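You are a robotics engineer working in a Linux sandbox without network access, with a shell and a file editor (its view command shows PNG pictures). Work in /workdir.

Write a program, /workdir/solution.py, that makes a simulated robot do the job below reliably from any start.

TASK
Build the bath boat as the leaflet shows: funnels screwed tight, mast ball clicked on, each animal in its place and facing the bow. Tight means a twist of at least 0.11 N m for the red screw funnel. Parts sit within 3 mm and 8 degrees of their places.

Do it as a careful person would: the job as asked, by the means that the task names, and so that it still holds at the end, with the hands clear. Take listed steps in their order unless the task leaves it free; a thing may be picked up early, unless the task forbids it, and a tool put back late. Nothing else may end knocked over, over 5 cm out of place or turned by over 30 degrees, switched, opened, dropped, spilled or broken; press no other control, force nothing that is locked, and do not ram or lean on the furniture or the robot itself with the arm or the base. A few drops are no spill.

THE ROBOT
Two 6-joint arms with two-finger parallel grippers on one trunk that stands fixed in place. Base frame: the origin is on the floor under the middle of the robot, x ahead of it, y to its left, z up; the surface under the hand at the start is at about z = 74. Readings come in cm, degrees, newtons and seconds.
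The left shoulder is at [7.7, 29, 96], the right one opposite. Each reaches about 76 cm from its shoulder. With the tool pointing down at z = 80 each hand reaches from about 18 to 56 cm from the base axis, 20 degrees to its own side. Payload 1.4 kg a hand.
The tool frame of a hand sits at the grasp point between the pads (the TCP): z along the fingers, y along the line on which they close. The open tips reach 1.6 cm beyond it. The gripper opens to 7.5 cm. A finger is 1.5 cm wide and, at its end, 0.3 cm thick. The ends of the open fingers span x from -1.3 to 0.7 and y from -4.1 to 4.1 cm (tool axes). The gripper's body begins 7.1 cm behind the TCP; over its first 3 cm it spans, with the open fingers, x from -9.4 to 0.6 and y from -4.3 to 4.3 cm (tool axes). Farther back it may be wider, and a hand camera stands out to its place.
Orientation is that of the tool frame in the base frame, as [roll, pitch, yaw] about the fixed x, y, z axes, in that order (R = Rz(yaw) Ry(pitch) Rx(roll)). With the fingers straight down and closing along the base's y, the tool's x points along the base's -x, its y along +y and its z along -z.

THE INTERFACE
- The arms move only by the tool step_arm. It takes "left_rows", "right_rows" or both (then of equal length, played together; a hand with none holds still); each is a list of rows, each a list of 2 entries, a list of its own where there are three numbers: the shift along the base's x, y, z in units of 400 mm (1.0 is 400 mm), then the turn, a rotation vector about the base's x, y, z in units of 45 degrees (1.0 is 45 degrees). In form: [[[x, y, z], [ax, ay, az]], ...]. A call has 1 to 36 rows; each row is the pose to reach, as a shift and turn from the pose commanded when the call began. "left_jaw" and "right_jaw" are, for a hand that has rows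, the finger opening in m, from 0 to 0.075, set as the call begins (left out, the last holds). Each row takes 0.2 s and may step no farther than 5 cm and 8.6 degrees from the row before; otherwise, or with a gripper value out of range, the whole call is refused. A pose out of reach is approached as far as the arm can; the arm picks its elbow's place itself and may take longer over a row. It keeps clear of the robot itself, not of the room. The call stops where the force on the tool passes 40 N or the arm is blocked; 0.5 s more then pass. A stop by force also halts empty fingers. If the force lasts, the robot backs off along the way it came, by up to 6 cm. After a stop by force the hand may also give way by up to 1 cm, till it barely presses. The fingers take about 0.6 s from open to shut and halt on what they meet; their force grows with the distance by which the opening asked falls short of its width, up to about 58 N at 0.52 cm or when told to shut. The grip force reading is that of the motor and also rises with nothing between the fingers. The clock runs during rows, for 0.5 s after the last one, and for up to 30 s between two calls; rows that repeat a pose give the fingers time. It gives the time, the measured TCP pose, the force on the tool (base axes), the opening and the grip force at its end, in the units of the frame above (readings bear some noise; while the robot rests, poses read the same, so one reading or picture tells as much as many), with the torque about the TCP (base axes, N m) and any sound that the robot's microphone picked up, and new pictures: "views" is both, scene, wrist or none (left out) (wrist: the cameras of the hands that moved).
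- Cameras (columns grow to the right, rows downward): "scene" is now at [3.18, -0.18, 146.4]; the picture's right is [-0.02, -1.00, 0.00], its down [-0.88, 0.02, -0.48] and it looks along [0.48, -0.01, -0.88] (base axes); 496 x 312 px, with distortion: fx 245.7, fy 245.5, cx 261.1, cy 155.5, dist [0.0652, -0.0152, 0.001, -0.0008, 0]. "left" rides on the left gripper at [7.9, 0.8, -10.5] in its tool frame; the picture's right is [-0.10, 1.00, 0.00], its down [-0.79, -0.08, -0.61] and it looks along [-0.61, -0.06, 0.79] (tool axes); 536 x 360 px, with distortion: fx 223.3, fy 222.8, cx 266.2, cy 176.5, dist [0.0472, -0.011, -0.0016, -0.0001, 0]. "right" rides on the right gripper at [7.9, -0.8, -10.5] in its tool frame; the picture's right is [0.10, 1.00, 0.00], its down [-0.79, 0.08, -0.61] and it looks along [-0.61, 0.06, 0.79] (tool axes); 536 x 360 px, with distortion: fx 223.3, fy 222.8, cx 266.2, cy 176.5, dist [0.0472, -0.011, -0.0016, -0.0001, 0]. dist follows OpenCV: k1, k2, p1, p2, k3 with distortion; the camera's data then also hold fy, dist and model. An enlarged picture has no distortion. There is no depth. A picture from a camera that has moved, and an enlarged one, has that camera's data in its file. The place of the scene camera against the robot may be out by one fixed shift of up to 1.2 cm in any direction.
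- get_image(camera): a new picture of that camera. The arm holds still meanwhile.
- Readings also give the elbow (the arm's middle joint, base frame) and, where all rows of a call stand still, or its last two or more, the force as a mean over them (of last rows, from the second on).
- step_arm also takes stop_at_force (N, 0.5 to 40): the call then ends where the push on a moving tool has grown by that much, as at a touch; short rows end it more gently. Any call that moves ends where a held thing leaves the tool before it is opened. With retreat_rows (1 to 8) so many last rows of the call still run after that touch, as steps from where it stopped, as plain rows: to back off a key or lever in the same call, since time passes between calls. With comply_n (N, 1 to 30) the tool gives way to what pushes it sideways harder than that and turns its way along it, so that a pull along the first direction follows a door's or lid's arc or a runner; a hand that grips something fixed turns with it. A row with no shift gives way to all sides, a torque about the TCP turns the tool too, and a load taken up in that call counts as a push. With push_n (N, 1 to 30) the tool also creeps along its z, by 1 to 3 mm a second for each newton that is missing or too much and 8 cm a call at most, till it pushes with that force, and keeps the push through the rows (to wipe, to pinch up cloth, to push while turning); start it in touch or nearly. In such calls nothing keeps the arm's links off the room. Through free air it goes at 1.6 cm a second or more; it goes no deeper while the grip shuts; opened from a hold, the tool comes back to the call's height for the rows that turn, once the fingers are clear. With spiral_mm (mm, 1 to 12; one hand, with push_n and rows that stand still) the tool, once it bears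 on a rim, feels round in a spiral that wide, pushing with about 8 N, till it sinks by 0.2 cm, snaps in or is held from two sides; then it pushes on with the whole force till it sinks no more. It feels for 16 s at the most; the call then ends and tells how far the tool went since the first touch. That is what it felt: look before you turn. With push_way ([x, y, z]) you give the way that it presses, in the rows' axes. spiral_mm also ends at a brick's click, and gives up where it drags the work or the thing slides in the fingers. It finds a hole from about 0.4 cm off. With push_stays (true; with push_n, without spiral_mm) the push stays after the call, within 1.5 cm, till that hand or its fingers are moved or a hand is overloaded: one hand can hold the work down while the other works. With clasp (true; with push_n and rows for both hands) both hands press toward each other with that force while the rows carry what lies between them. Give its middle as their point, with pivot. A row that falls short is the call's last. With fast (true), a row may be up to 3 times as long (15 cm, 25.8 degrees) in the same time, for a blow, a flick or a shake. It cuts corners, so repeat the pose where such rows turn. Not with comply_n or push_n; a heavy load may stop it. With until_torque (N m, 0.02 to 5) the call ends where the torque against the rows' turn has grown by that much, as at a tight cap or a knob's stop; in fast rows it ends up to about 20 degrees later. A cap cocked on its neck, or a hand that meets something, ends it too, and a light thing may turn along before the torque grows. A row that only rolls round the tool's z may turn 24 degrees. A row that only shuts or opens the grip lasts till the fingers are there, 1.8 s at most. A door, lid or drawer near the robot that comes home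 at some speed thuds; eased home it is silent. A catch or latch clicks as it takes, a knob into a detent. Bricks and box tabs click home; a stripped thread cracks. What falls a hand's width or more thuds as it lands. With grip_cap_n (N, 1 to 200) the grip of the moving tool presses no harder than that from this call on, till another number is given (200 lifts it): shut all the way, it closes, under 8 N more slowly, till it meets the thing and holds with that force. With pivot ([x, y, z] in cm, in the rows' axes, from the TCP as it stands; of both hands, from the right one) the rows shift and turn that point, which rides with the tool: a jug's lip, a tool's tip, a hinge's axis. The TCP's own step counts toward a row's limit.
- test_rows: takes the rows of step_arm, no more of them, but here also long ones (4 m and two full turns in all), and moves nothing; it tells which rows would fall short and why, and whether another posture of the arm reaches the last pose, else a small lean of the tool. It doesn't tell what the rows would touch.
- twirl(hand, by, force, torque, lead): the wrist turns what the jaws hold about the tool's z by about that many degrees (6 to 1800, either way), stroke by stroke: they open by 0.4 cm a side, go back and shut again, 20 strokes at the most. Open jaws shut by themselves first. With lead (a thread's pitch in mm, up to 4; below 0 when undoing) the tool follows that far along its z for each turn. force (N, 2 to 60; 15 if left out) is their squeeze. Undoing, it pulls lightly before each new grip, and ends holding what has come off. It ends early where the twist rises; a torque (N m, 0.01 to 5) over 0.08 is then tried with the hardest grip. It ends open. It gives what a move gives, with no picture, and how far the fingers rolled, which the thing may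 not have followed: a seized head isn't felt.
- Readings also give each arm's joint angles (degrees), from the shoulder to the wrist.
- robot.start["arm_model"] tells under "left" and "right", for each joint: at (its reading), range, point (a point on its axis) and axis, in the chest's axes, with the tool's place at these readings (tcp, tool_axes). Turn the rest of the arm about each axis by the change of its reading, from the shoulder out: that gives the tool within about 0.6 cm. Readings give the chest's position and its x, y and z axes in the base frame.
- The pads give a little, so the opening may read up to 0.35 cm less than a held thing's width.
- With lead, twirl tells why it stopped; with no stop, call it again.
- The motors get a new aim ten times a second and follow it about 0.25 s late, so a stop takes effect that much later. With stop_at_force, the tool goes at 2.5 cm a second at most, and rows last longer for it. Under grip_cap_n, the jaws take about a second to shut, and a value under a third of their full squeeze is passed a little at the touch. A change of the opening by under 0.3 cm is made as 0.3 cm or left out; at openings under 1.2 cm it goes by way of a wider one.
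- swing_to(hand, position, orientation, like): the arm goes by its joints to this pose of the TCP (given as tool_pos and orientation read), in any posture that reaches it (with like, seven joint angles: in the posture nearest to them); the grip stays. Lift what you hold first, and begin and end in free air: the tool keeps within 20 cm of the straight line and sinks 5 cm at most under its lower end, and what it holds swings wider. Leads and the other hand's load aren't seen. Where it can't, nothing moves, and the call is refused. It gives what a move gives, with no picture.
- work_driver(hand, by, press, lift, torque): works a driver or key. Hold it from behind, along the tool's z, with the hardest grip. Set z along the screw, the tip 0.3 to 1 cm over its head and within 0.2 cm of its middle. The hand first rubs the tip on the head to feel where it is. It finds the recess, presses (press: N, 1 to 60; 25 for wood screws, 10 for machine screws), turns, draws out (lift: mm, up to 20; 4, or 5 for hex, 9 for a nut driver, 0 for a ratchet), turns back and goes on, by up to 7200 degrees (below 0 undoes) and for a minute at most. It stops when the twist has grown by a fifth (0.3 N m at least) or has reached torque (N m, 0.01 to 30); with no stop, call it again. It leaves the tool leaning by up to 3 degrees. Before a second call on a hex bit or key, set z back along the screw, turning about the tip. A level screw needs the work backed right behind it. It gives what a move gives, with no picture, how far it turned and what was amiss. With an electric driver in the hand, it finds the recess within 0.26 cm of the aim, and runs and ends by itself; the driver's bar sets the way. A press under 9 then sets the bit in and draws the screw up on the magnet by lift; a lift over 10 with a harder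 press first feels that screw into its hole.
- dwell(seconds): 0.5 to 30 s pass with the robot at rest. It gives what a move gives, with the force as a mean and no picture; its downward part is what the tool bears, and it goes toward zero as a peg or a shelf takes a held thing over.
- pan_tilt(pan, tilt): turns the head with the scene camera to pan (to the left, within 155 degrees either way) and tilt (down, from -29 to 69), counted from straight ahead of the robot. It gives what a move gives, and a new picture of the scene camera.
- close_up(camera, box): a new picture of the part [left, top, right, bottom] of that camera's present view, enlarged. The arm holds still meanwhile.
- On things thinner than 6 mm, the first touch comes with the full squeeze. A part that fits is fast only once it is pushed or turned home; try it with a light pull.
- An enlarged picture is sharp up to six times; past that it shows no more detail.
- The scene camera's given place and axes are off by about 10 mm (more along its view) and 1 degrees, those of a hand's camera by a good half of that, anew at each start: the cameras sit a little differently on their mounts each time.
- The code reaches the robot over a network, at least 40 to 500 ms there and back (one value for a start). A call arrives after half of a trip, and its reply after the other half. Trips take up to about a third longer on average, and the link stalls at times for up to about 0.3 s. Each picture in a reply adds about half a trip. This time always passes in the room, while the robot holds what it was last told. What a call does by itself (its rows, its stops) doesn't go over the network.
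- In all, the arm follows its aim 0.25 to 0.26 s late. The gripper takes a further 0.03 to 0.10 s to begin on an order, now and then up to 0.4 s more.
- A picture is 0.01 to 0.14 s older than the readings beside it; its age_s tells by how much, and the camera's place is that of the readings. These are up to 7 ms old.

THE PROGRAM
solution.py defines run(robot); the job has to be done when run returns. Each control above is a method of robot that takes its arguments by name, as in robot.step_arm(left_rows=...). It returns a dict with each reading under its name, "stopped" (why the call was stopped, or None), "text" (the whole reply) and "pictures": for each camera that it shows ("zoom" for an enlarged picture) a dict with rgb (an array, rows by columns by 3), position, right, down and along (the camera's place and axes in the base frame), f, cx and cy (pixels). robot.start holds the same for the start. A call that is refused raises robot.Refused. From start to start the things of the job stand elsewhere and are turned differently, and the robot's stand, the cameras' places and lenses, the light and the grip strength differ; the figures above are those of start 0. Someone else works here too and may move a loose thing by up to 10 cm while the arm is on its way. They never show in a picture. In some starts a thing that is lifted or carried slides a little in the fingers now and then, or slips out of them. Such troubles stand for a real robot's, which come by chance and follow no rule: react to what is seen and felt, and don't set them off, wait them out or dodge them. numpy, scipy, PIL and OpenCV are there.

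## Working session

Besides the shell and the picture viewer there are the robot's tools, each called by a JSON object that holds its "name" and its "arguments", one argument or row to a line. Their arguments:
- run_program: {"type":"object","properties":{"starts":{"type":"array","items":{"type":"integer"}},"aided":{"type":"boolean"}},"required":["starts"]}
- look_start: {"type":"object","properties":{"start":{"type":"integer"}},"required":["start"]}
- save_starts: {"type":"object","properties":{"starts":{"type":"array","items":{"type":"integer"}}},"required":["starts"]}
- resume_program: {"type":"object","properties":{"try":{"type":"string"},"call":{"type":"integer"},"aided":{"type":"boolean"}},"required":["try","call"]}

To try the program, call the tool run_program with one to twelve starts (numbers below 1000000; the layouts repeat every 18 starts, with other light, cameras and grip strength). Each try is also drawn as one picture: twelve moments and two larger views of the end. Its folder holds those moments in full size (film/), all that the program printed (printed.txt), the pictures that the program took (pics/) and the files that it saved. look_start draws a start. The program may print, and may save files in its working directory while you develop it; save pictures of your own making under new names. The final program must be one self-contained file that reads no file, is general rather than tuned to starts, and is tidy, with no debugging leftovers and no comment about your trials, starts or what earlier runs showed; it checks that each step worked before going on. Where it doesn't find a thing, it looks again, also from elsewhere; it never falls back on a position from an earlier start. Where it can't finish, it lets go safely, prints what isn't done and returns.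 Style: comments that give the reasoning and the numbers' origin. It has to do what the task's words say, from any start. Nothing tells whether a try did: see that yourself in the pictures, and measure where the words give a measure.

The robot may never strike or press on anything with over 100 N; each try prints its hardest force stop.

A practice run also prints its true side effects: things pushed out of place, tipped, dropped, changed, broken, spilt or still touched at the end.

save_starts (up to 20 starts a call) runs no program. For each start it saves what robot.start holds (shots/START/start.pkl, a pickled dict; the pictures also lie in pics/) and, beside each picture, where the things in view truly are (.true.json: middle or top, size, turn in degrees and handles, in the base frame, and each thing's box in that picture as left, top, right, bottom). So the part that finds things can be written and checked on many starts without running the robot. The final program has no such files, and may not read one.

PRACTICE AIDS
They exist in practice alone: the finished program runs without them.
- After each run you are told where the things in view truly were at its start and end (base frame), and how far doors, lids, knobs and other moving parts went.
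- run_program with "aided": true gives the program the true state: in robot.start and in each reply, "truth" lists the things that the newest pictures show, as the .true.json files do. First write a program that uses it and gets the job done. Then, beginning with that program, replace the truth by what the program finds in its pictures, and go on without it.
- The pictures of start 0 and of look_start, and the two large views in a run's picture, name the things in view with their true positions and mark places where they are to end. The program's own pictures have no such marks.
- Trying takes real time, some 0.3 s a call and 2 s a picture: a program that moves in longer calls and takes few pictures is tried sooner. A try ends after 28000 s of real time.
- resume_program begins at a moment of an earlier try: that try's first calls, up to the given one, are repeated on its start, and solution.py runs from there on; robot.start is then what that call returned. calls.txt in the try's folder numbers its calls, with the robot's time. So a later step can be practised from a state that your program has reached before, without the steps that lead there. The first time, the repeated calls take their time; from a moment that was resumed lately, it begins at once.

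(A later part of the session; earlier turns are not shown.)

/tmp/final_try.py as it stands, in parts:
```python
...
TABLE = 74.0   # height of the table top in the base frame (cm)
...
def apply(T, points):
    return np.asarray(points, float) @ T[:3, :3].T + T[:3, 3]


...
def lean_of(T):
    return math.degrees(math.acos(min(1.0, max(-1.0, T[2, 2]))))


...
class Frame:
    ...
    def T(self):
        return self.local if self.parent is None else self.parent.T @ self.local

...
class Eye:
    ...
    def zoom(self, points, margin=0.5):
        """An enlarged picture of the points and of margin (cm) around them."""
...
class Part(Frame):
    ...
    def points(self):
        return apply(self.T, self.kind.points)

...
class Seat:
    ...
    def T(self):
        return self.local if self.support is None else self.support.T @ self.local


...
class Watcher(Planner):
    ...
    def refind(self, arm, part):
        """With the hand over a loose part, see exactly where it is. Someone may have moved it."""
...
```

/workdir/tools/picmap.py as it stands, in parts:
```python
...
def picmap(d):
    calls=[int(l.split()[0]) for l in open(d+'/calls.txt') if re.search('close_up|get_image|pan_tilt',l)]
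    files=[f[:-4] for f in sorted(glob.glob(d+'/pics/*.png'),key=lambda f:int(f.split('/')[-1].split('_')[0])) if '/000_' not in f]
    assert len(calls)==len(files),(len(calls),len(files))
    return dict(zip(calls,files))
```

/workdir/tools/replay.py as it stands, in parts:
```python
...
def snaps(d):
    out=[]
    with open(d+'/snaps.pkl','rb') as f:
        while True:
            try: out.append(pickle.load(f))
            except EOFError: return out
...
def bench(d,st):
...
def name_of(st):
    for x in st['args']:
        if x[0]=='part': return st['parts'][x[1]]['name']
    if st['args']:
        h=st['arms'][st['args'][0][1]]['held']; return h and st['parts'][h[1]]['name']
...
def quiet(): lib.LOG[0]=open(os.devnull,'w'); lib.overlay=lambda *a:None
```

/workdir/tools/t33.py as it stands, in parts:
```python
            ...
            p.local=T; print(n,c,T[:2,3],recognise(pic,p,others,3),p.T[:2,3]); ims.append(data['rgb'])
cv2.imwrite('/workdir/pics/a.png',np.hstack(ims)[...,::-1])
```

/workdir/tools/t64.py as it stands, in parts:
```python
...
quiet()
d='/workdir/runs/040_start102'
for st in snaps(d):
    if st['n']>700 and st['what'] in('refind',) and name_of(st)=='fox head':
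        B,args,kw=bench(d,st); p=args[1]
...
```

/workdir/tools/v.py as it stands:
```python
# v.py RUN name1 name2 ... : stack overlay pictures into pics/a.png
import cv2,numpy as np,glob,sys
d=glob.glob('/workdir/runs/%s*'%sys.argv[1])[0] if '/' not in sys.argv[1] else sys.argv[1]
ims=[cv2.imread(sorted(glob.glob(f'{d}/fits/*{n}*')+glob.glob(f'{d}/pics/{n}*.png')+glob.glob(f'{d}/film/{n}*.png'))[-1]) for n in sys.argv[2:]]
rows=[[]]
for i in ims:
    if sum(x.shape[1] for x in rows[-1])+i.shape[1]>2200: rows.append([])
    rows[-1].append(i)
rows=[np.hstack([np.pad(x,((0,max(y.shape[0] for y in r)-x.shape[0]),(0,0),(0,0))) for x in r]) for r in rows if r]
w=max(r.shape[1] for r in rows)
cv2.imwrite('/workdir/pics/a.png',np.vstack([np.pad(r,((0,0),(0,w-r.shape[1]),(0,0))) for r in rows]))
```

```bash
cd /workdir && cat > tools/t65.py <<'E'
from replay import *
quiet()
d='/workdir/runs/040_start102'
m=picmap(d); ims=[]
for st in snaps(d):
    if st['n']>1300 and st['what'] in('refind',) and name_of(st)=='fox head':
        im=cv2.imread(m[st['n']+1]+'.png'); im=(255*(im/255)**.7).astype(np.uint8)
        B,args,kw=bench(d,st); arm,p=args
        try: B.refind(arm,p)
        except Trouble as e: print(e)
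        B.robot.n=st['n']; pic=arm.eye.zoom(p.points(),2) if 0 else None
        print(st['n'],'up',p.T[2,:3].round(2),'lean',round(lean_of(p.T)),'low',(p.points()[:,2].min()-TABLE).round(2), 'mid',apply(p.T,p.kind.middle).round(2))
        h,w=im.shape[:2]; im=cv2.resize(im,(int(w*330/h),330)); ims.append(cv2.putText(im,str(st['n']),(5,20),0,.7,(255,255,255),2))
w=min(i.shape[1] for i in ims); ims=[i[:,:w] for i in ims]
while len(ims)%4: ims.append(ims[0]*0)
cv2.imwrite('/workdir/pics/a.png',np.vstack([np.hstack(ims[i:i+4]) for i in range(0,len(ims),4)]))
E
cd tools && python t65.py
```

```text
1304 up [-0.89 -0.38 -0.26] lean 105 low 5.33 mid [39.68 -8.36 80.59]
1341 up [-0.89 -0.4  -0.22] lean 103 low -0.39 mid [ 39.23 -37.42  74.91]
1377 up [-0.9  -0.38 -0.22] lean 102 low -0.43 mid [ 48.36 -31.9   74.89]
1413 up [-0.21 -0.96 -0.16] lean 99 low 0.1 mid [ 47.91 -28.4   75.29]
1417 up [-0.2  -0.97 -0.15] lean 99 low 0.1 mid [ 47.88 -28.38  75.3 ]
1431 up [-0.39  0.89 -0.23] lean 104 low 0.02 mid [ 46.32 -28.14  75.1 ]
1437 up [-0.37  0.9  -0.23] lean 103 low 0.04 mid [ 46.3  -28.21  75.13]
1442 up [-0.38  0.9  -0.22] lean 103 low 0.04 mid [ 46.32 -28.08  75.12]
1480 up [-0.39  0.89 -0.23] lean 103 low 0.14 mid [ 53.11 -38.11  75.22]
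1513 up [-0.4   0.9  -0.17] lean 100 low 0.11 mid [ 45.35 -37.43  75.19]
```

View /workdir/pics/a.png

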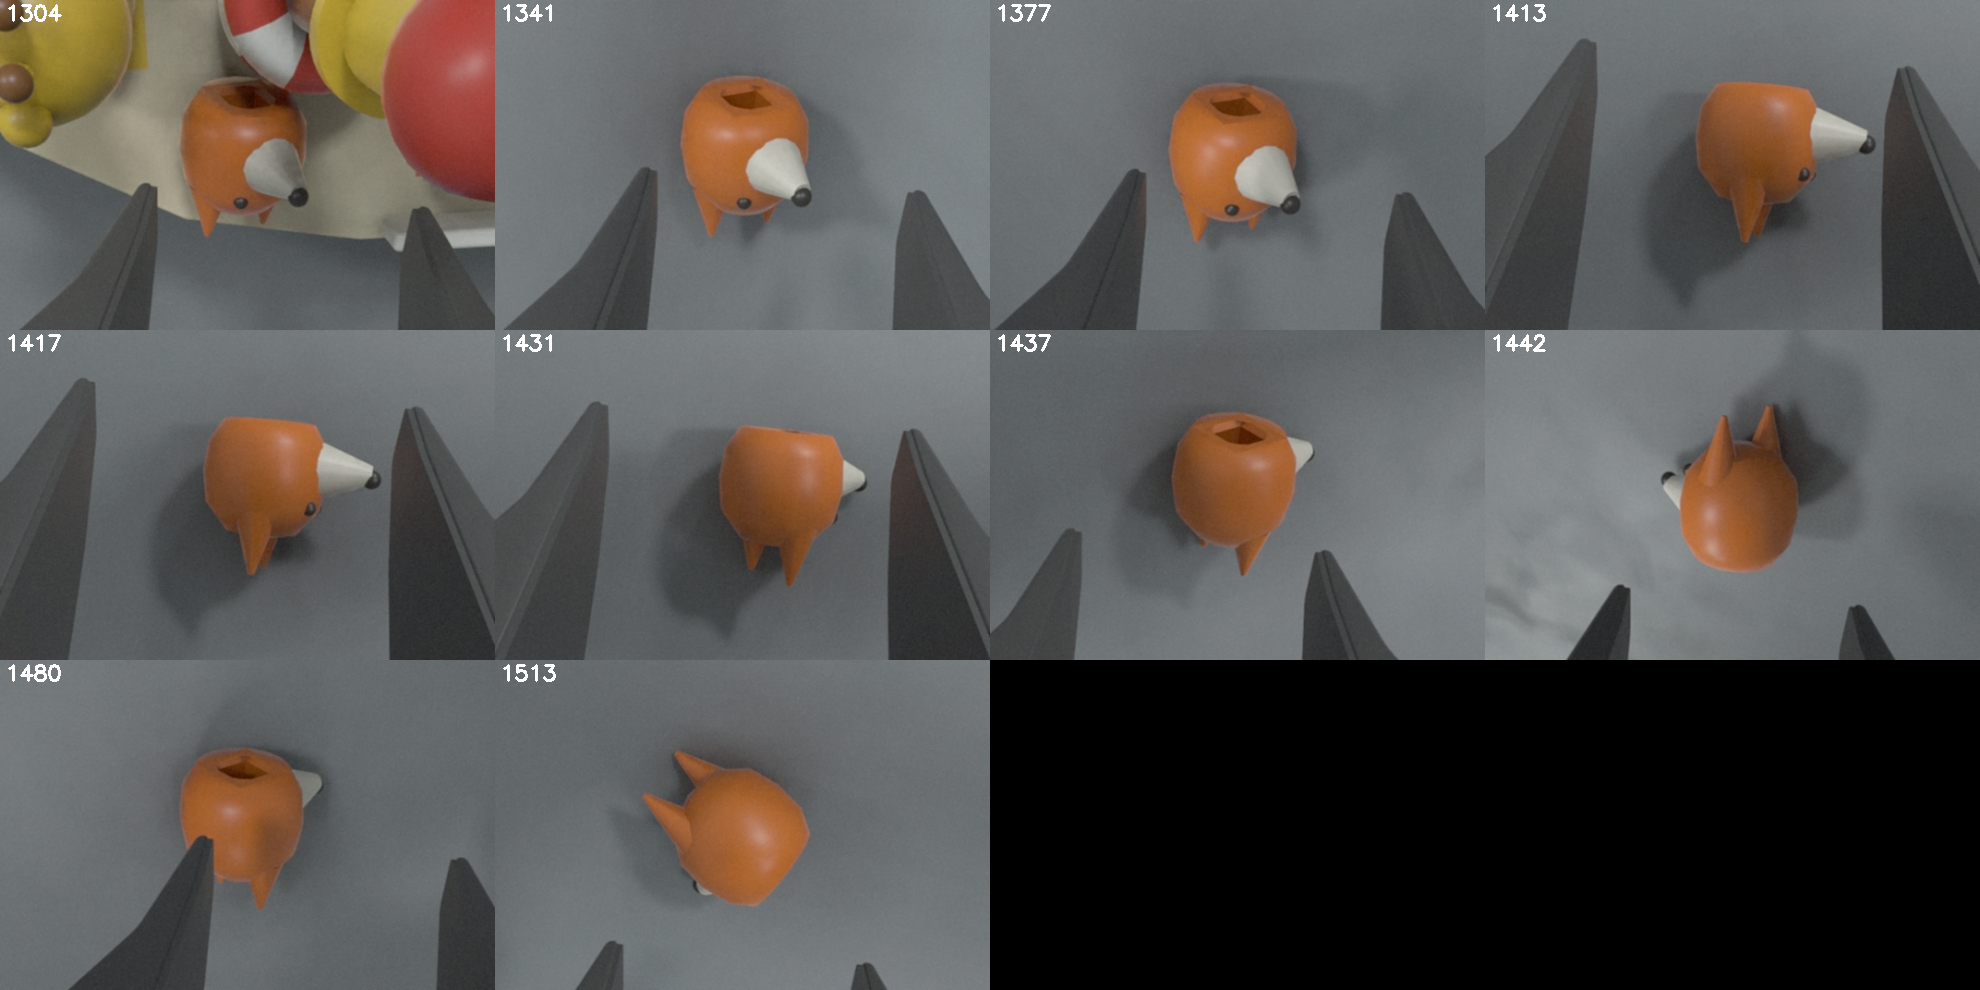

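```bash
cd /workdir && cat src/42_eyes.py | sed -n 1,250p; sed -n 1,130p src/40_vision.py
```

```text
class Eye:
    """One of the three cameras; frame is where it truly is."""

    def __init__(self, robot, name, frame, data):
        self.robot, self.name, self.frame = robot, name, frame
        self.balance = colour_balance(data['rgb'])
        self.lens = Picture(data, frame, self.balance)
        self.k1, self.k2 = data['dist'][:2] if data.get('dist') is not None else (0, 0)

    def whole(self):
        return Picture(self.robot.get_image(camera=self.name)['pictures'][self.name], self.frame, self.balance)

    def zoom(self, points, margin=0.5):
        """An enlarged picture of the points and of margin (cm) around them."""
        lens = self.lens
        X = apply(inverse(self.frame.T), points)
        ideal = np.clip(lens.pixels(X) - lens.centre, -1.5 * lens.f, 1.5 * lens.f)
        r2 = np.sum(ideal ** 2, 1, keepdims=True) / lens.f ** 2
        pixels = np.clip(lens.centre + ideal * (1 + self.k1 * r2 + self.k2 * r2 ** 2), 0, lens.size)
        pad = margin * lens.f / max(np.median(X[:, 2]), 5)
        low, high = pixels.min(0) - pad, pixels.max(0) + pad
        size = lens.size * np.clip(((high - low) / lens.size).max(), 1 / 6, 1)   # sharp up to six times
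        corner = np.clip((low + high - size) / 2, 0, lens.size - size)
        box = [round(float(v), 1) for v in (*corner, *(corner + size))]
        return Picture(self.robot.close_up(camera=self.name, box=box)['pictures']['zoom'], self.frame, self.balance)


class Part(Frame):
    """A part of the boat. known: its place has been seen. done: it sits on the boat."""

    def __init__(self, name, kind):
        super().__init__(np.eye(4), shape=kind.shape)
        self.name, self.kind, self.known, self.done = name, kind, False, False
        self.support = self.home = None   # what it goes on, and its seat there
        self.slack = False   # a funnel that is on its thread, but not yet tight
        self.share = 0.0   # how well the head last saw its colours where it stands

    def attach(self, parent):
        self.local, self.parent = self.T if parent is None else inverse(parent.T) @ self.T, parent

    def points(self):
        return apply(self.T, self.kind.points)

    def doubt(self):
        """It is to be looked for anew, with less trust in what is seen here from afar."""
        self.attach(None)
        self.known = False
        self.kind.doubted.append(self.T[:2, 3].copy())


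def on_table(shift, turn):
    """The doubt of something that stands flat on the table."""
    return spread((shift, shift, 0.01), (0.05, 0.05, turn))


def colour_share(picture, thing, others):
    """How much of what should be seen of the thing has its colours and stands out from the ground."""
    outline = picture.project(apply(thing.T, thing.shape.vertices))
    axes = np.linspace(np.maximum(outline.min(0) - 4, 0), np.minimum(outline.max(0) + 4, picture.size - 1), 28).T
    grid = np.stack(np.meshgrid(*axes), -1).reshape(-1, 2)
    index, depth, paint, owner = cast(picture, [thing] + [other for other in others if other is not thing], grid)
    paints = nearest_paint(len(grid), index, depth, np.where(owner == 0, paint, PAINT['any']))
    ground = paints == PAINT['table']
    seen = ~ground & (paints != PAINT['any'])
    if seen.sum() < 8:
        return 0.0
    features = colour_features(picture.colours(grid[None])[0])
    match = paint_match(features[seen], paints[seen])
    if ground.sum() > 8:
        match *= np.clip(np.linalg.norm(features[seen] - np.median(features[ground], 0), axis=1) / 0.15, 0, 1)
    return float(match.mean())


def standing(T):
    return lean_of(T) < 20


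def recognise(picture, part, others, radius, turn=180, camera_doubts=None, starts=None):
    """Seeks a loose part within radius (cm) and turn (degrees) of where it is thought to be, or
    of each of the starts. Leaves it at the best place and gives that place's merit, 0 to 1."""
    kind = part.kind
    step = 5 if kind.radius > 10 else 10 if kind.radius > 2.7 else 20
    best, results, tried = (0.0, {part: part.local}), [], []
    for part.local in starts or [part.local]:
        half = min(turn, kind.symmetry / 2 if standing(part.T) else 180)
        yaws = np.arange(-half, half + 1, step) if half > ROUND / 2 else [0]
        results += seek(picture, part, others, radius, yaws, max(0.12, kind.radius / 35))
    for score, T in sorted(results, key=lambda result: -result[0]):
        if len(tried) == (8 if starts else 3) or tried and score < 0.75 * tried[0][0]:
            break
        if all(length(difference(T @ same, other)[3:]) > math.radians(2 * step)
               for _, other in tried for same in kind.turns):
            tried.append((score, T))
            part.local, reach = T, max(0.25, kind.radius / 18)
            doubt = on_table(1, 0.01 if kind.symmetry == ROUND else 10)
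            if not standing(T):
                doubt = about_point(spread((1, 1, 0.1), (6, 6, 10)), -T[:3, :3] @ kind.middle)
            doubts = {part: doubt, **(camera_doubts or {})}
            fit = Fit(doubts, [([picture], [part], others)], (reach, reach / 2.5), 90)
            support, count = fit.support(part)
            merit = support * min(1, count / 30) * math.sqrt(colour_share(picture, part, others))
            merit *= 1 if standing(T) else 0.9   # some look the same either way up
            best = max(best, (merit, {frame: frame.local for frame in doubts}), key=lambda entry: entry[0])
            fit.undo()
    for frame, local in best[1].items():
        frame.local = local
    return best[0]


def square_up(picture, part, others):
    """From above, only the faint edges of its square peg tell how an animal's body is turned.
    They stand out from the grain once the steps are summed along each edge."""
    start, shape, scores = part.local, part.shape, {}
    straight = shape.sharp & (np.linalg.norm(np.diff(shape.vertices[shape.edges], axis=1)[:, 0], axis=1) > 0.6)
    shifts = np.stack(np.meshgrid(*[np.arange(-4, 5)] * 2), -1).reshape(-1, 1, 2)
    for yaw in range(-45, 45, 3):
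        part.local = start @ upright(0, 0, 0, yaw)
        outline = Outline(picture, part, [part] + [other for other in others if other is not part])
        members = outline.edge[:, None] == np.flatnonzero(straight)
        a, b = [np.log(picture.colours(outline.found + shifts + side * outline.normal).sum(-1) + 24)
                for side in (1.5, -1.5)]
        counts = members.sum(0)
        scores[yaw] = (np.tanh(np.abs((a - b) @ members) / (counts + 3) / 0.15) @ counts).max() / (counts.sum() + 40)
    part.local = start @ upright(0, 0, 0, max(scores, key=scores.get))


def visible(lens, camera, points, things):
    """Which of the points a camera would see from that pose."""
    picture, X = copy.copy(lens), apply(inverse(camera), points)
    picture.frame = Frame(camera)
    index, depth, _, _ = cast(picture, things, picture.pixels(X))
    inside = ((picture.pixels(X) > 0) & (picture.pixels(X) < picture.size)).all(1)
    return inside & ~np.isin(np.arange(len(X)), index[depth < X[index, 2] - 0.3])


class Plan:
    """The table from straight above, put together from pictures; rows run along x."""

    CELL, NEAR, FAR, SIDE = 0.25, 16, 88, 64

    def __init__(self, pictures):
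        self.picture = pictures[0]
        x, y = np.meshgrid(np.arange(self.NEAR, self.FAR, self.CELL), np.arange(-self.SIDE, self.SIDE, self.CELL),
                           indexing='ij')
        self.points = np.stack([x, y, np.full(x.shape, TABLE + 1)], -1)
        self.rgb, self.seen = np.zeros(x.shape + (3,), np.float32), np.zeros(x.shape, bool)
        for picture in pictures:
            pixels = picture.project(self.points)
            inside = ((pixels > 1) & (pixels < picture.size - 2)).all(-1)
            self.rgb[inside] = picture.colours(pixels)[inside]
            self.seen |= inside
        self.table = np.median(self.rgb[self.seen], 0)
        self.features = colour_features(self.rgb)
        change = self.features - colour_features(self.table)
        self.lightness, self.chroma = change[..., 0], np.hypot(change[..., 1], change[..., 2])

    def disc(self, radius):
        return cv2.getStructuringElement(cv2.MORPH_ELLIPSE, (2 * int(radius / self.CELL) + 1,) * 2)

    def cover(self, things):
        """The cells that these things hide, or that no picture shows."""
        mask = np.zeros(self.seen.shape, np.uint8)
        for thing in things:
            pixels = self.picture.project(apply(thing.T, thing.shape.vertices))
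            cells = (self.picture.on_plane(pixels, TABLE + 1)[:, 1::-1] - (-self.SIDE, self.NEAR)) / self.CELL
            cv2.fillConvexPoly(mask, cv2.convexHull(np.clip(cells, -5000, 5000).astype(np.int32)), 1)
        return (cv2.dilate(mask, self.disc(0.5)) > 0) | ~self.seen

    def closed(self, mask, radius):
        return cv2.morphologyEx(mask.astype(np.uint8), cv2.MORPH_CLOSE, self.disc(radius))

    def foreign(self, things):
        """Cells that are plainly not table; darker ones may be shadows."""
        return self.closed(((self.lightness > 0.13) | (self.chroma > 0.08)) & ~self.cover(things), 1)

    def beyond(self, things):
        """The leaflet and the floor: foreign patches far wider than any loose part."""
        return cv2.morphologyEx(self.foreign(things), cv2.MORPH_OPEN, self.disc(7))

    def patches(self, mask, least):
        """Middles and inner radii of the patches whose inner radius is at least that (cm)."""
        depth = cv2.GaussianBlur(cv2.distanceTransform(mask, cv2.DIST_L2, 5) * self.CELL, (0, 0), 4 * least)
        peaks = np.argwhere((depth > least) & (depth == cv2.dilate(depth, self.disc(1))))
        found = []
        for cell in sorted(map(tuple, peaks), key=lambda cell: -depth[cell]):
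            if all(length(self.points[cell] - point) > 1.3 * size + 1 for point, size in found):
                found.append((self.points[cell], depth[cell]))
        return found

    def spots(self, things, kinds):
        """For each patch that none of the things explains, the kinds whose size and colours it has."""
        free = ~self.cover(things)
        coloured = (self.chroma > 0.11) & free
        if min(kind.radius for kind in kinds) > 10:
            searches = [(self.closed(coloured, 1.3), 2.5, kinds)]
        else:
            free &= self.beyond(things) == 0
            plain = np.where(free & ~coloured, self.lightness, 0)
            ground = cv2.medianBlur((plain * 200 + 128).clip(0, 255).astype(np.uint8), 55) / 200 - 0.64
            pale = free & ~coloured & (plain > ground + 0.075) & (ground < 0.08)
            searches = [(self.closed(coloured & free, 0.8), 0.33, [kind for kind in kinds if not kind.grey]),
                        (self.closed(pale, 0.8), 0.5, [kind for kind in kinds if kind.grey])]
        for mask, least, sought in searches:
            for spot, size in self.patches(mask, least):
                near = self.features[np.linalg.norm(self.points - spot, axis=-1) < max(size, 0.8)]
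                yield spot, [kind for kind in sought if 0.3 * kind.girth < size < 1.6 * kind.girth + 0.4 and np.mean(
                    np.max([paint_match(near, paint) for paint in kind.paints], 0) > 0.4) > 0.3]

    def walls(self, things):
        """The leaflet as a row of upright blocks, 30 cm high; floor beside the table is none."""
        mask = self.foreign(things) & cv2.dilate(self.beyond(things), self.disc(5))
        blocks = []
        for first in range(0, mask.shape[1], 12):
            rows = np.flatnonzero(mask[:, first:first + 12].sum(1) > 3)
            if len(rows) and self.points[rows[0], first, 0] > 45:
                x, y = self.points[rows[0], first, :2]
                blocks.append((x + 10, y + 1.5, 1, 0, TABLE + 30, 10.5, 1.5, 0))
        return np.array(blocks, np.float32).reshape(-1, 8)


def survey(eye, parts, scenery):
    """Finds the parts whose places aren't known, the two large ones first. Gives the plan."""
    plan = Plan([eye.zoom([(x, y, TABLE) for x in (Plan.NEAR, Plan.FAR) for y in (-2 * side, side * Plan.SIDE)])
                 for side in (1, -1)])
    for large in (True, False):
        wanted = [part for part in parts if not part.known and (part.kind.radius > 10) == large]
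        others = scenery + [part for part in parts if part.known]
        candidates = []
        sample = {part.kind: part for part in wanted}
        for spot, kinds in plan.spots(others, list(sample)) if wanted else []:
            picture = eye.zoom([spot], 22 if large else 11) if kinds else None
            for kind in kinds:
                part = sample[kind]
                at = picture.on_plane(picture.project(spot), TABLE + kind.bulk)
                part.parent, part.local = None, upright(at[0], at[1], TABLE)
                merit = recognise(picture, part, others, 1.5 + kind.radius / 3)
                merit -= 0.25 * sum(length(part.T[:2, 3] - place) < 3 for place in kind.doubted)
                candidates.append((merit, part.name, part.local, colour_share(picture, part, others)))
        taken = []
        for merit, name, T, share in sorted(candidates, key=lambda candidate: -candidate[0]):
            part = next((part for part in wanted if part.name == name and not part.known), None)
            # The large two can't be mistaken, but fit badly as long as the camera isn't calibrated.
            if part and merit > (0.15 if large else 0.4) and all(
                    length(T[:3, 3] - other.T[:3, 3]) > other.kind.girth + 1 for other in taken):
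                part.local, part.known, part.share = T, True, share
                taken.append(part)
        trace('survey', candidates, parts, plan)
    return plan
# --------------------------------------------------------------------------
# Fitting shapes to pictures
# --------------------------------------------------------------------------

def spread(shift=0.0, turn=0.0):
    """Covariance of a pose from standard deviations (cm, degrees), one or three of each."""
    sd = np.concatenate([np.broadcast_to(shift, 3), np.radians(np.broadcast_to(turn, 3))])
    return np.diag(np.maximum(sd, 1e-5) ** 2)


def about_point(doubt, lever):
    """A doubt given about a point, as that of a frame whose origin lies lever from the point."""
    M = np.eye(6)
    M[:3, 3:] = np.cross(np.eye(3), lever).T
    return M @ doubt @ M.T


class Frame:
    """A pose relative to a parent; a thing is a frame that has a shape."""

    def __init__(self, local, parent=None, shape=None):
        self.local, self.parent, self.shape = local.copy(), parent, shape

    @property
    def T(self):
        return self.local if self.parent is None else self.parent.T @ self.local

    def lineage(self):
        return [self] + ([] if self.parent is None else self.parent.lineage())


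def colour_features(rgb):
    """Log brightness and two chroma axes (red-green, yellow-blue) that ignore the lighting."""
    r, g, b = rgb[..., 0], rgb[..., 1], rgb[..., 2]
    grey = (r + g + b) / 3 + 8
    return np.stack([0.6 * np.log(grey), (r - g) / grey * 0.71, (r + g - 2 * b) / grey * 0.41], -1)


PAINT_FEATURES = colour_features(np.array(list(PAINTS.values()), np.float32))


def paint_match(features, paint):
    """0 to 1: how well the chroma suits the paint. Gloss and shade change the saturation
    much more than the hue, so the saturation is judged more loosely."""
    wanted = PAINT_FEATURES[paint][..., 1:]
    strength = np.linalg.norm(wanted, axis=-1)
    way = unit(wanted)
    along = features[..., 1] * way[..., 0] + features[..., 2] * way[..., 1]
    across = features[..., 1] * way[..., 1] - features[..., 2] * way[..., 0]
    off = np.where(strength < 0.01, np.hypot(features[..., 1], features[..., 2]), across)
    loose = np.where(paint == PAINT['stripes'], 0.6, 0.07 + 0.33 * strength)
    return np.exp(-0.5 * (((along - strength) / loose) ** 2 + (off / (0.07 + 0.08 * strength)) ** 2))


class Picture:
    """An undistorted, colour-balanced picture whose camera rides on a frame."""

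    def __init__(self, data, frame, balance):
        rgb = data['rgb'].astype(np.float32)
        self.f, self.centre = float(data['f']), np.array([data['cx'], data['cy']], float)
        if data.get('dist') is not None:
            ideal = np.array([[self.f, 0, data['cx']], [0, self.f, data['cy']], [0, 0, 1]])
            real = ideal.copy()
            real[1, 1] = data.get('fy', self.f)
            maps = cv2.initUndistortRectifyMap(real, np.array(data['dist'], float), None, ideal,
                                               rgb.shape[1::-1], cv2.CV_32FC1)
            rgb = cv2.remap(rgb, *maps, cv2.INTER_CUBIC, borderMode=cv2.BORDER_REPLICATE)
        self.rgb = cv2.GaussianBlur(np.clip(rgb, 0, 255) * balance.astype(np.float32), (0, 0), 0.7)
        self.size = np.array(rgb.shape[1::-1])
        self.frame = frame

    def pixels(self, points):
        """Pixels of points given in the camera's axes."""
        return points[..., :2] / np.maximum(points[..., 2:], 0.5) * self.f + self.centre

    def project(self, points):
        return self.pixels(apply(inverse(self.frame.T), points))

    def ray(self, pixel):
        """The point at a depth of 1 behind a pixel, in the camera's axes."""
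        return np.concatenate([(pixel - self.centre) / self.f, np.ones(np.shape(pixel)[:-1] + (1,))], -1)

    def on_plane(self, pixel, z):
        T = self.frame.T
        way = self.ray(pixel) @ T[:3, :3].T
        return T[:3, 3] + way * (z - T[2, 3]) / np.minimum(way[..., 2:], -1e-3)

    def colours(self, pixels):
        pixels = pixels.astype(np.float32)
        return cv2.remap(self.rgb, pixels[..., 0], pixels[..., 1], cv2.INTER_LINEAR,
                         borderMode=cv2.BORDER_REPLICATE)


def camera_pose(data):
    u, _, v = np.linalg.svd(np.column_stack([data['right'], data['down'], data['along']]))
    return pose(data['position'], u @ v)


def colour_balance(rgb):
    """Channel gains that make the many nearly grey pixels (table, walls) truly grey. Under a
    strong cast they aren't nearly grey at first, so they are picked in three ever stricter rounds."""
    pixels, gains = rgb[::3, ::3].reshape(-1, 3).astype(float), np.ones(3)
    pixels = pixels[(pixels.mean(1) > 25) & (pixels.max(1) < 250)]
    for within in (0.6, 0.3, 0.15):
        tints = pixels * gains / (pixels * gains).mean(1, keepdims=True)
        tints = tints[np.ptp(tints, axis=1) < within]
        gains /= np.median(tints, 0) if len(tints) else 1
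    return gains


def cast(picture, things, pixels):
    """All the front faces that cover these pixels: pixel index, depth, paint, thing index."""
    view = inverse(picture.frame.T)
    hits = [(np.zeros(0, int), np.zeros(0), np.zeros(0, int), np.zeros(0, int))]
    low, high = pixels.min(0), pixels.max(0)
    for number, thing in enumerate(things):
        V = apply(view @ thing.T, thing.shape.vertices)
        P = picture.pixels(V)
        if np.any(P.min(0) > high) or np.any(P.max(0) < low):
            continue
        corners, depth = P[thing.shape.triangles], V[thing.shape.triangles, 2]
        u, v = corners[:, 1] - corners[:, 0], corners[:, 2] - corners[:, 0]
        area = u[:, 0] * v[:, 1] - u[:, 1] * v[:, 0]
        a, b = corners.min(1), corners.max(1)
        front = np.flatnonzero((area < -1e-6) & (depth.min(1) > 1) & (a < high).all(1) & (b > low).all(1))
        near = np.flatnonzero((pixels > P.min(0)).all(1) & (pixels < P.max(0)).all(1))
        x, y = pixels[near, :1], pixels[near, 1:]
        i, k = np.nonzero((x >= a[front, 0]) & (x <= b[front, 0]) & (y >= a[front, 1]) & (y <= b[front, 1]))
        i, k = near[i], front[k]
        d = pixels[i] - corners[k, 0]
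```

```bash
cd /workdir && sed -n 130,368p src/40_vision.py; python tools/v.py runs/040_start102 1336_inspect2 1349_attempt0.58
```

```text
        d = pixels[i] - corners[k, 0]
        s = (d[:, 0] * v[k, 1] - d[:, 1] * v[k, 0]) / area[k]
        t = (u[k, 0] * d[:, 1] - u[k, 1] * d[:, 0]) / area[k]
        inside = (s >= 0) & (t >= 0) & (s + t <= 1)
        i, k, s, t = i[inside], k[inside], s[inside], t[inside]
        z = 1 / ((1 - s - t) / depth[k, 0] + s / depth[k, 1] + t / depth[k, 2])
        hits.append((i, z, thing.shape.face_paint[k], np.full(len(i), number)))
    return [np.concatenate(column) for column in zip(*hits)]


def nearest_paint(count, index, depth, paint):
    result = np.full(count, PAINT['table'])
    order = np.argsort(-depth)
    result[index[order]] = paint[order]
    return result


class Outline:
    """Points on the visible edges of one thing in one picture, and where they were found."""

    def __init__(self, picture, thing, scenery, most=260):
        self.picture, self.thing = picture, thing
        shape, T = thing.shape, inverse(picture.frame.T) @ thing.T
        ends = apply(T, shape.vertices)[shape.edges]
        facing = np.einsum('efk,ek->ef', shape.normals @ T[:3, :3].T, unit(ends[:, 0]))
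        front = facing < 0
        crease = shape.sharp & (facing.max(1) < -0.12)
        border = (front[:, 0] != front[:, 1]) | (shape.sharp & front.any(1) & (facing.min(1) < -0.12) & ~crease
                                                 & (np.ptp(facing, axis=1) > 1e-6))
        P = picture.pixels(ends)
        chosen = np.flatnonzero((crease | border) & (ends[:, :, 2].min(1) > 1)
                                & (P.max(1) > 0).all(1) & (P.min(1) < picture.size).all(1))
        spans = np.linalg.norm(P[chosen, 1] - P[chosen, 0], axis=1)
        total = np.concatenate([[0], np.cumsum(spans)])
        stations = np.arange(1.5, total[-1], max(3.0, total[-1] / (8 * most)))
        k = np.searchsorted(total, stations) - 1
        edge, share = chosen[k], (stations - total[k]) / spans[k]
        points = ends[edge, 0] + share[:, None] * (ends[edge, 1] - ends[edge, 0])
        pixels = picture.pixels(points)
        keep = np.flatnonzero((pixels > 4).all(1) & (pixels < picture.size - 5).all(1))
        keep = keep[np.linspace(0, len(keep) - 1, min(len(keep), 2 * most)).astype(int)]
        edge, share, points, pixels = edge[keep], share[keep], points[keep], pixels[keep]
        way = unit(P[edge, 1] - P[edge, 0])
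        # The normal points from the better-seen face (inside) to what lies beyond the edge.
        first = facing[edge, 0] <= facing[edge, 1]
        normal = np.column_stack([-way[:, 1], way[:, 0]]) * np.where(first, 1, -1)[:, None]
        inside = shape.paints[edge, np.where(first, 0, 1)]
        outside = shape.paints[edge, np.where(first, 1, 0)]
        n = len(edge)
        hidden = np.zeros(n, bool)
        if n:
            probes = np.vstack([pixels + 0.3 * normal, pixels + 2.5 * normal, pixels - 2.5 * normal])
            i, z, paint, owner = cast(picture, scenery, probes)
            own = owner == scenery.index(thing)
            margin = np.where(own, 0.06, 0.1) + np.where(i < n, 1.5, 9) * z / picture.f
            hidden[i[(z < points[i % n, 2] - margin) & ((i < n) | ~own)] % n] = True
            beyond = (i >= n) & (i < 2 * n)
            outside = np.where(crease[edge], outside, nearest_paint(n, i[beyond] - n, z[beyond], paint[beyond]))
        keep = ~hidden & (inside != PAINT['any'])
        self.edge, self.share, self.normal = edge[keep], share[keep], normal[keep]
        self.inside, self.outside = inside[keep], outside[keep]
        self.points = apply(inverse(T), points[keep])
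        self.faint, self.border = self.inside == self.outside, ~crease[self.edge]
        self.round = ~shape.sharp[self.edge]
        self.found, self.weight = pixels[keep], np.zeros(keep.sum())
        self.scale = picture.f / np.median(points[keep, 2]) if keep.any() else 1.0   # pixels a cm
        self.reach = 3

    def search(self, distance):
        """Look that far (cm) along each normal for the step that best suits the paints on its two sides."""
        reach = self.reach = int(np.clip(distance * self.scale, 3, 36))
        pixels = self.picture.project(apply(self.thing.T, self.points))
        t = np.arange(-reach - 3, reach + 4, dtype=float)
        line = pixels[:, None] + t[None, :, None] * self.normal[:, None]
        beside = self.normal[:, None, ::-1] * (1, -1)
        rgb = sum(self.picture.colours(line + k * beside) for k in (-1, 0, 1)) / 3
        features = colour_features(rgb)
        step = features[:, 2:-4] - features[:, 4:-2]
        size = np.linalg.norm(step, axis=2)
        expected = (PAINT_FEATURES[self.inside] - PAINT_FEATURES[self.outside]) * (0.5, 1, 1)
        agreement = np.einsum('ntk,nk->nt', step, unit(expected))
        striped = (self.inside == PAINT['stripes']) | (self.outside == PAINT['stripes'])
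        agreement[striped] = np.maximum(agreement[striped], 0.5 * size[striped])
        score = np.maximum(agreement, 0) + 0.15 * size
        # Between faces of one paint only the shading differs; grain alone makes steps of 0.02.
        score = np.where(self.faint[:, None], size ** 2 / (size ** 2 + 0.04 ** 2), score / (score + 0.1))
        # Steel takes on the colours around it, and so does the rim of a glossy, round part.
        deeper = colour_features(self.picture.colours(line[:, 3:-3] - 0.25 * self.scale * self.normal[:, None]))
        mirror = np.where((self.inside == PAINT['steel'])[:, None], 0.7,
                          0.4 * self.round[:, None] * paint_match(deeper, self.inside[:, None]))
        score *= 0.08 + np.maximum(paint_match(features[:, :-6], self.inside[:, None]), mirror)
        score *= 0.35 + 0.65 * paint_match(features[:, 6:], self.outside[:, None])
        score *= np.exp(-0.5 * (t[3:-3] / (1.2 * reach)) ** 2)
        # The edge itself is at the nearest peak of the plain gradient: chroma would bias it.
        gradient = np.linalg.norm(rgb[:, 2:] - rgb[:, :-2], axis=2)
        rows = np.arange(len(pixels))
        best = score.argmax(1)
        quality = score[rows, best]
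        k = best + 1 + np.stack([gradient[rows, best + j] for j in (1, 2, 3)]).argmax(0)
        a, b, c = gradient[rows, k - 1], gradient[rows, k], gradient[rows, k + 1]
        offset = t[k + 1] + np.clip(0.5 * (a - c) / np.minimum(a - 2 * b + c, -1e-6), -0.6, 0.6)
        self.found = pixels + offset[:, None] * self.normal
        self.weight = np.clip((quality - 0.12) / 0.35, 0, 1) * ((b >= a) & (b >= c))
        self.weight *= np.where(self.faint, 0.5 if distance < 0.35 or reach <= 5 else 0.1, 1.0)

    def residuals(self):
        """Pixels from each point to its edge, the points, and how a shift of them tells on it."""
        world = apply(self.thing.T, self.points)
        C = self.picture.frame.T
        X = apply(inverse(C), world)
        r = np.sum((self.found - self.picture.pixels(X)) * self.normal, 1)
        slope = np.column_stack([self.normal, -np.sum(self.normal * X[:, :2], 1) / X[:, 2]])
        return r, world, slope * (self.picture.f / X[:, 2:]) @ C[:3, :3].T

    def tolerance(self):
        """Pixels by which a true edge may be off: noise, and 0.15 mm of error in the shape."""
        return math.hypot(0.45, 0.015 * self.scale)


class Fit:
    """Moves frames till the things' edges lie on those of the pictures."""

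    def __init__(self, doubts, views, reaches, most=260):
        """doubts: the frames that may move, each with its covariance in its parent's axes.
        views: rows of (pictures, things, other things that may hide them).
        reaches: how far (cm) edges are looked for in each round."""
        pairs = [(picture, thing, list(dict.fromkeys([*things, *others])))
                 for pictures, things, others in views for picture in pictures for thing in things]
        self.doubts, self.free = doubts, list(doubts)
        self.prior = [frame.local for frame in self.free]
        for reach in reaches:
            self.outlines = [Outline(*pair, most) for pair in pairs]
            self.outlines = [outline for outline in self.outlines if len(outline.points) > 3]
            pairs = [pair for pair in pairs if any(pair[:2] == (o.picture, o.thing) for o in self.outlines)]
            for repeat in range(2):
                for outline in self.outlines:
                    outline.search(reach)
                for share in (1.0, 0.5, 0.3)[repeat:]:
                    self._step(share)

    def undo(self):
        for frame, prior in zip(self.free, self.prior):
            frame.local = prior

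    def equations(self, outline, width):
        r, world, slope = outline.residuals()
        sigma = outline.tolerance()
        weight = outline.weight / (1 + (r / max(width * 0.6, 1.3 * sigma)) ** 2) ** 2
        # Errors along an outline are shared, so it counts as 40 independent points at most.
        weight *= min(1.0, 40 / len(r)) / sigma ** 2
        J = np.zeros((len(r), 6 * len(self.free)))
        of_thing, of_camera = outline.thing.lineage(), outline.picture.frame.lineage()
        for n, frame in enumerate(self.free):
            sign = (frame in of_thing) - (frame in of_camera)
            if sign:
                axes = np.eye(3) if frame.parent is None else frame.parent.T[:3, :3]
                J[:, 6 * n:6 * n + 3] = sign * slope @ axes
                J[:, 6 * n + 3:6 * n + 6] = sign * np.cross(world - frame.T[:3, 3], slope) @ axes
        return J, r, weight

    def prior_equations(self):
        H, g = np.zeros((6 * len(self.free),) * 2), np.zeros(6 * len(self.free))
        for n, (frame, prior) in enumerate(zip(self.free, self.prior)):
            block = slice(6 * n, 6 * n + 6)
            H[block, block] = np.linalg.inv(self.doubts[frame])
            g[block] = H[block, block] @ difference(prior, frame.local)
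        return H, g

    def _step(self, share):
        H, g = self.prior_equations()
        for outline in self.outlines:
            J, r, weight = self.equations(outline, share * outline.reach)
            # Blur or the model may make a whole outline too wide: that much is not read as depth.
            rim = weight * outline.border
            wider = J.T @ rim / (rim.sum() + (0.7 * outline.tolerance()) ** -2)
            H += J.T @ (J * weight[:, None]) - np.outer(wider, J.T @ rim)
            g += J.T @ (r * weight) - wider * (rim @ r)
        self.information = H
        for frame, d in zip(self.free, np.linalg.solve(H, g).reshape(-1, 6)):
            frame.local = nudged(frame.local, d)

    def doubt(self, frame):
        n = 6 * self.free.index(frame)
        return np.linalg.inv(self.information)[n:n + 6, n:n + 6]

    def support(self, thing):
        """The share of the thing's clear edges that were found in place, and their number."""
        good = count = 0.0
        for outline in self.outlines:
            if outline.thing is thing:
                worth = np.where(outline.faint, 0.15, 1.0)
                close = np.abs(outline.residuals()[0]) < 2.5 * outline.tolerance()
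                good += np.sum(worth * (close & (outline.weight > 0.2)))
                count += worth.sum()
        return good / max(count, 8.0), count


def seek(picture, thing, others, radius, yaws=(0,), grain=0.12):
    """Coarse search: slides the thing's outline over the picture, within radius (cm) of where
    it is thought to be and turned by each of the yaws. Gives (score, pose), the best first."""
    start = thing.local.copy()
    middle = thing.shape.vertices.mean(0)
    pivot = apply(start, (0, 0, middle[2]))
    distance = length(apply(thing.T, middle) - picture.frame.T[:3, 3])
    step = max(1.0, grain * picture.f / distance)
    small = cv2.resize(picture.rgb, None, fx=1 / step, fy=1 / step, interpolation=cv2.INTER_AREA)
    n = int(radius * picture.f / distance / step) + 1
    features = np.pad(colour_features(small), ((n + 3, n + 3), (n + 3, n + 3), (0, 0)), mode='edge')
    matches, results = {}, []
    scenery = [thing] + [other for other in others if other is not thing]
    penalty = 1 - 0.1 * np.add.outer(*[np.linspace(-1, 1, 2 * n + 1, dtype=np.float32) ** 2] * 2)
    for yaw in yaws:
        thing.local = upright(*pivot, yaw) @ pose(-pivot) @ start
        outline = Outline(picture, thing, scenery, 45)
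        clear = np.flatnonzero(~outline.faint)
        if len(clear) < 8:
            continue
        total = np.zeros((2 * n + 1, 2 * n + 1), np.float32)
        for k in clear:
            inside, outside = outline.inside[k], outline.outside[k]
            if (inside, outside) not in matches:
                way = unit((PAINT_FEATURES[inside] - PAINT_FEATURES[outside]) * (0.5, 1, 1))
                matches[inside, outside] = (paint_match(features, inside).astype(np.float32),
                                            (features @ way).astype(np.float32))
            match, contrast = matches[inside, outside]
            a, b = [np.s_[y:y + 2 * n + 1, x:x + 2 * n + 1] for x, y in
                    (np.rint((outline.found[k] + 0.5) / step + 2.5 + s * outline.normal[k]).astype(int)
                     for s in (-1.2, 1.2))]
            rise = np.maximum(contrast[a] - contrast[b], 0)
            total += match[a] * rise / (rise + 0.1)
        total *= penalty / len(clear)
        y, x = np.unravel_index(total.argmax(), total.shape)
        here = apply(thing.T, middle)
        there = picture.on_plane(picture.project(here) + step * np.array([x - n, y - n]), here[2])
        results.append((float(total[y, x]), shifted(thing.T, there - here)))
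    thing.local = start
    return sorted(results, key=lambda result: -result[0])
```

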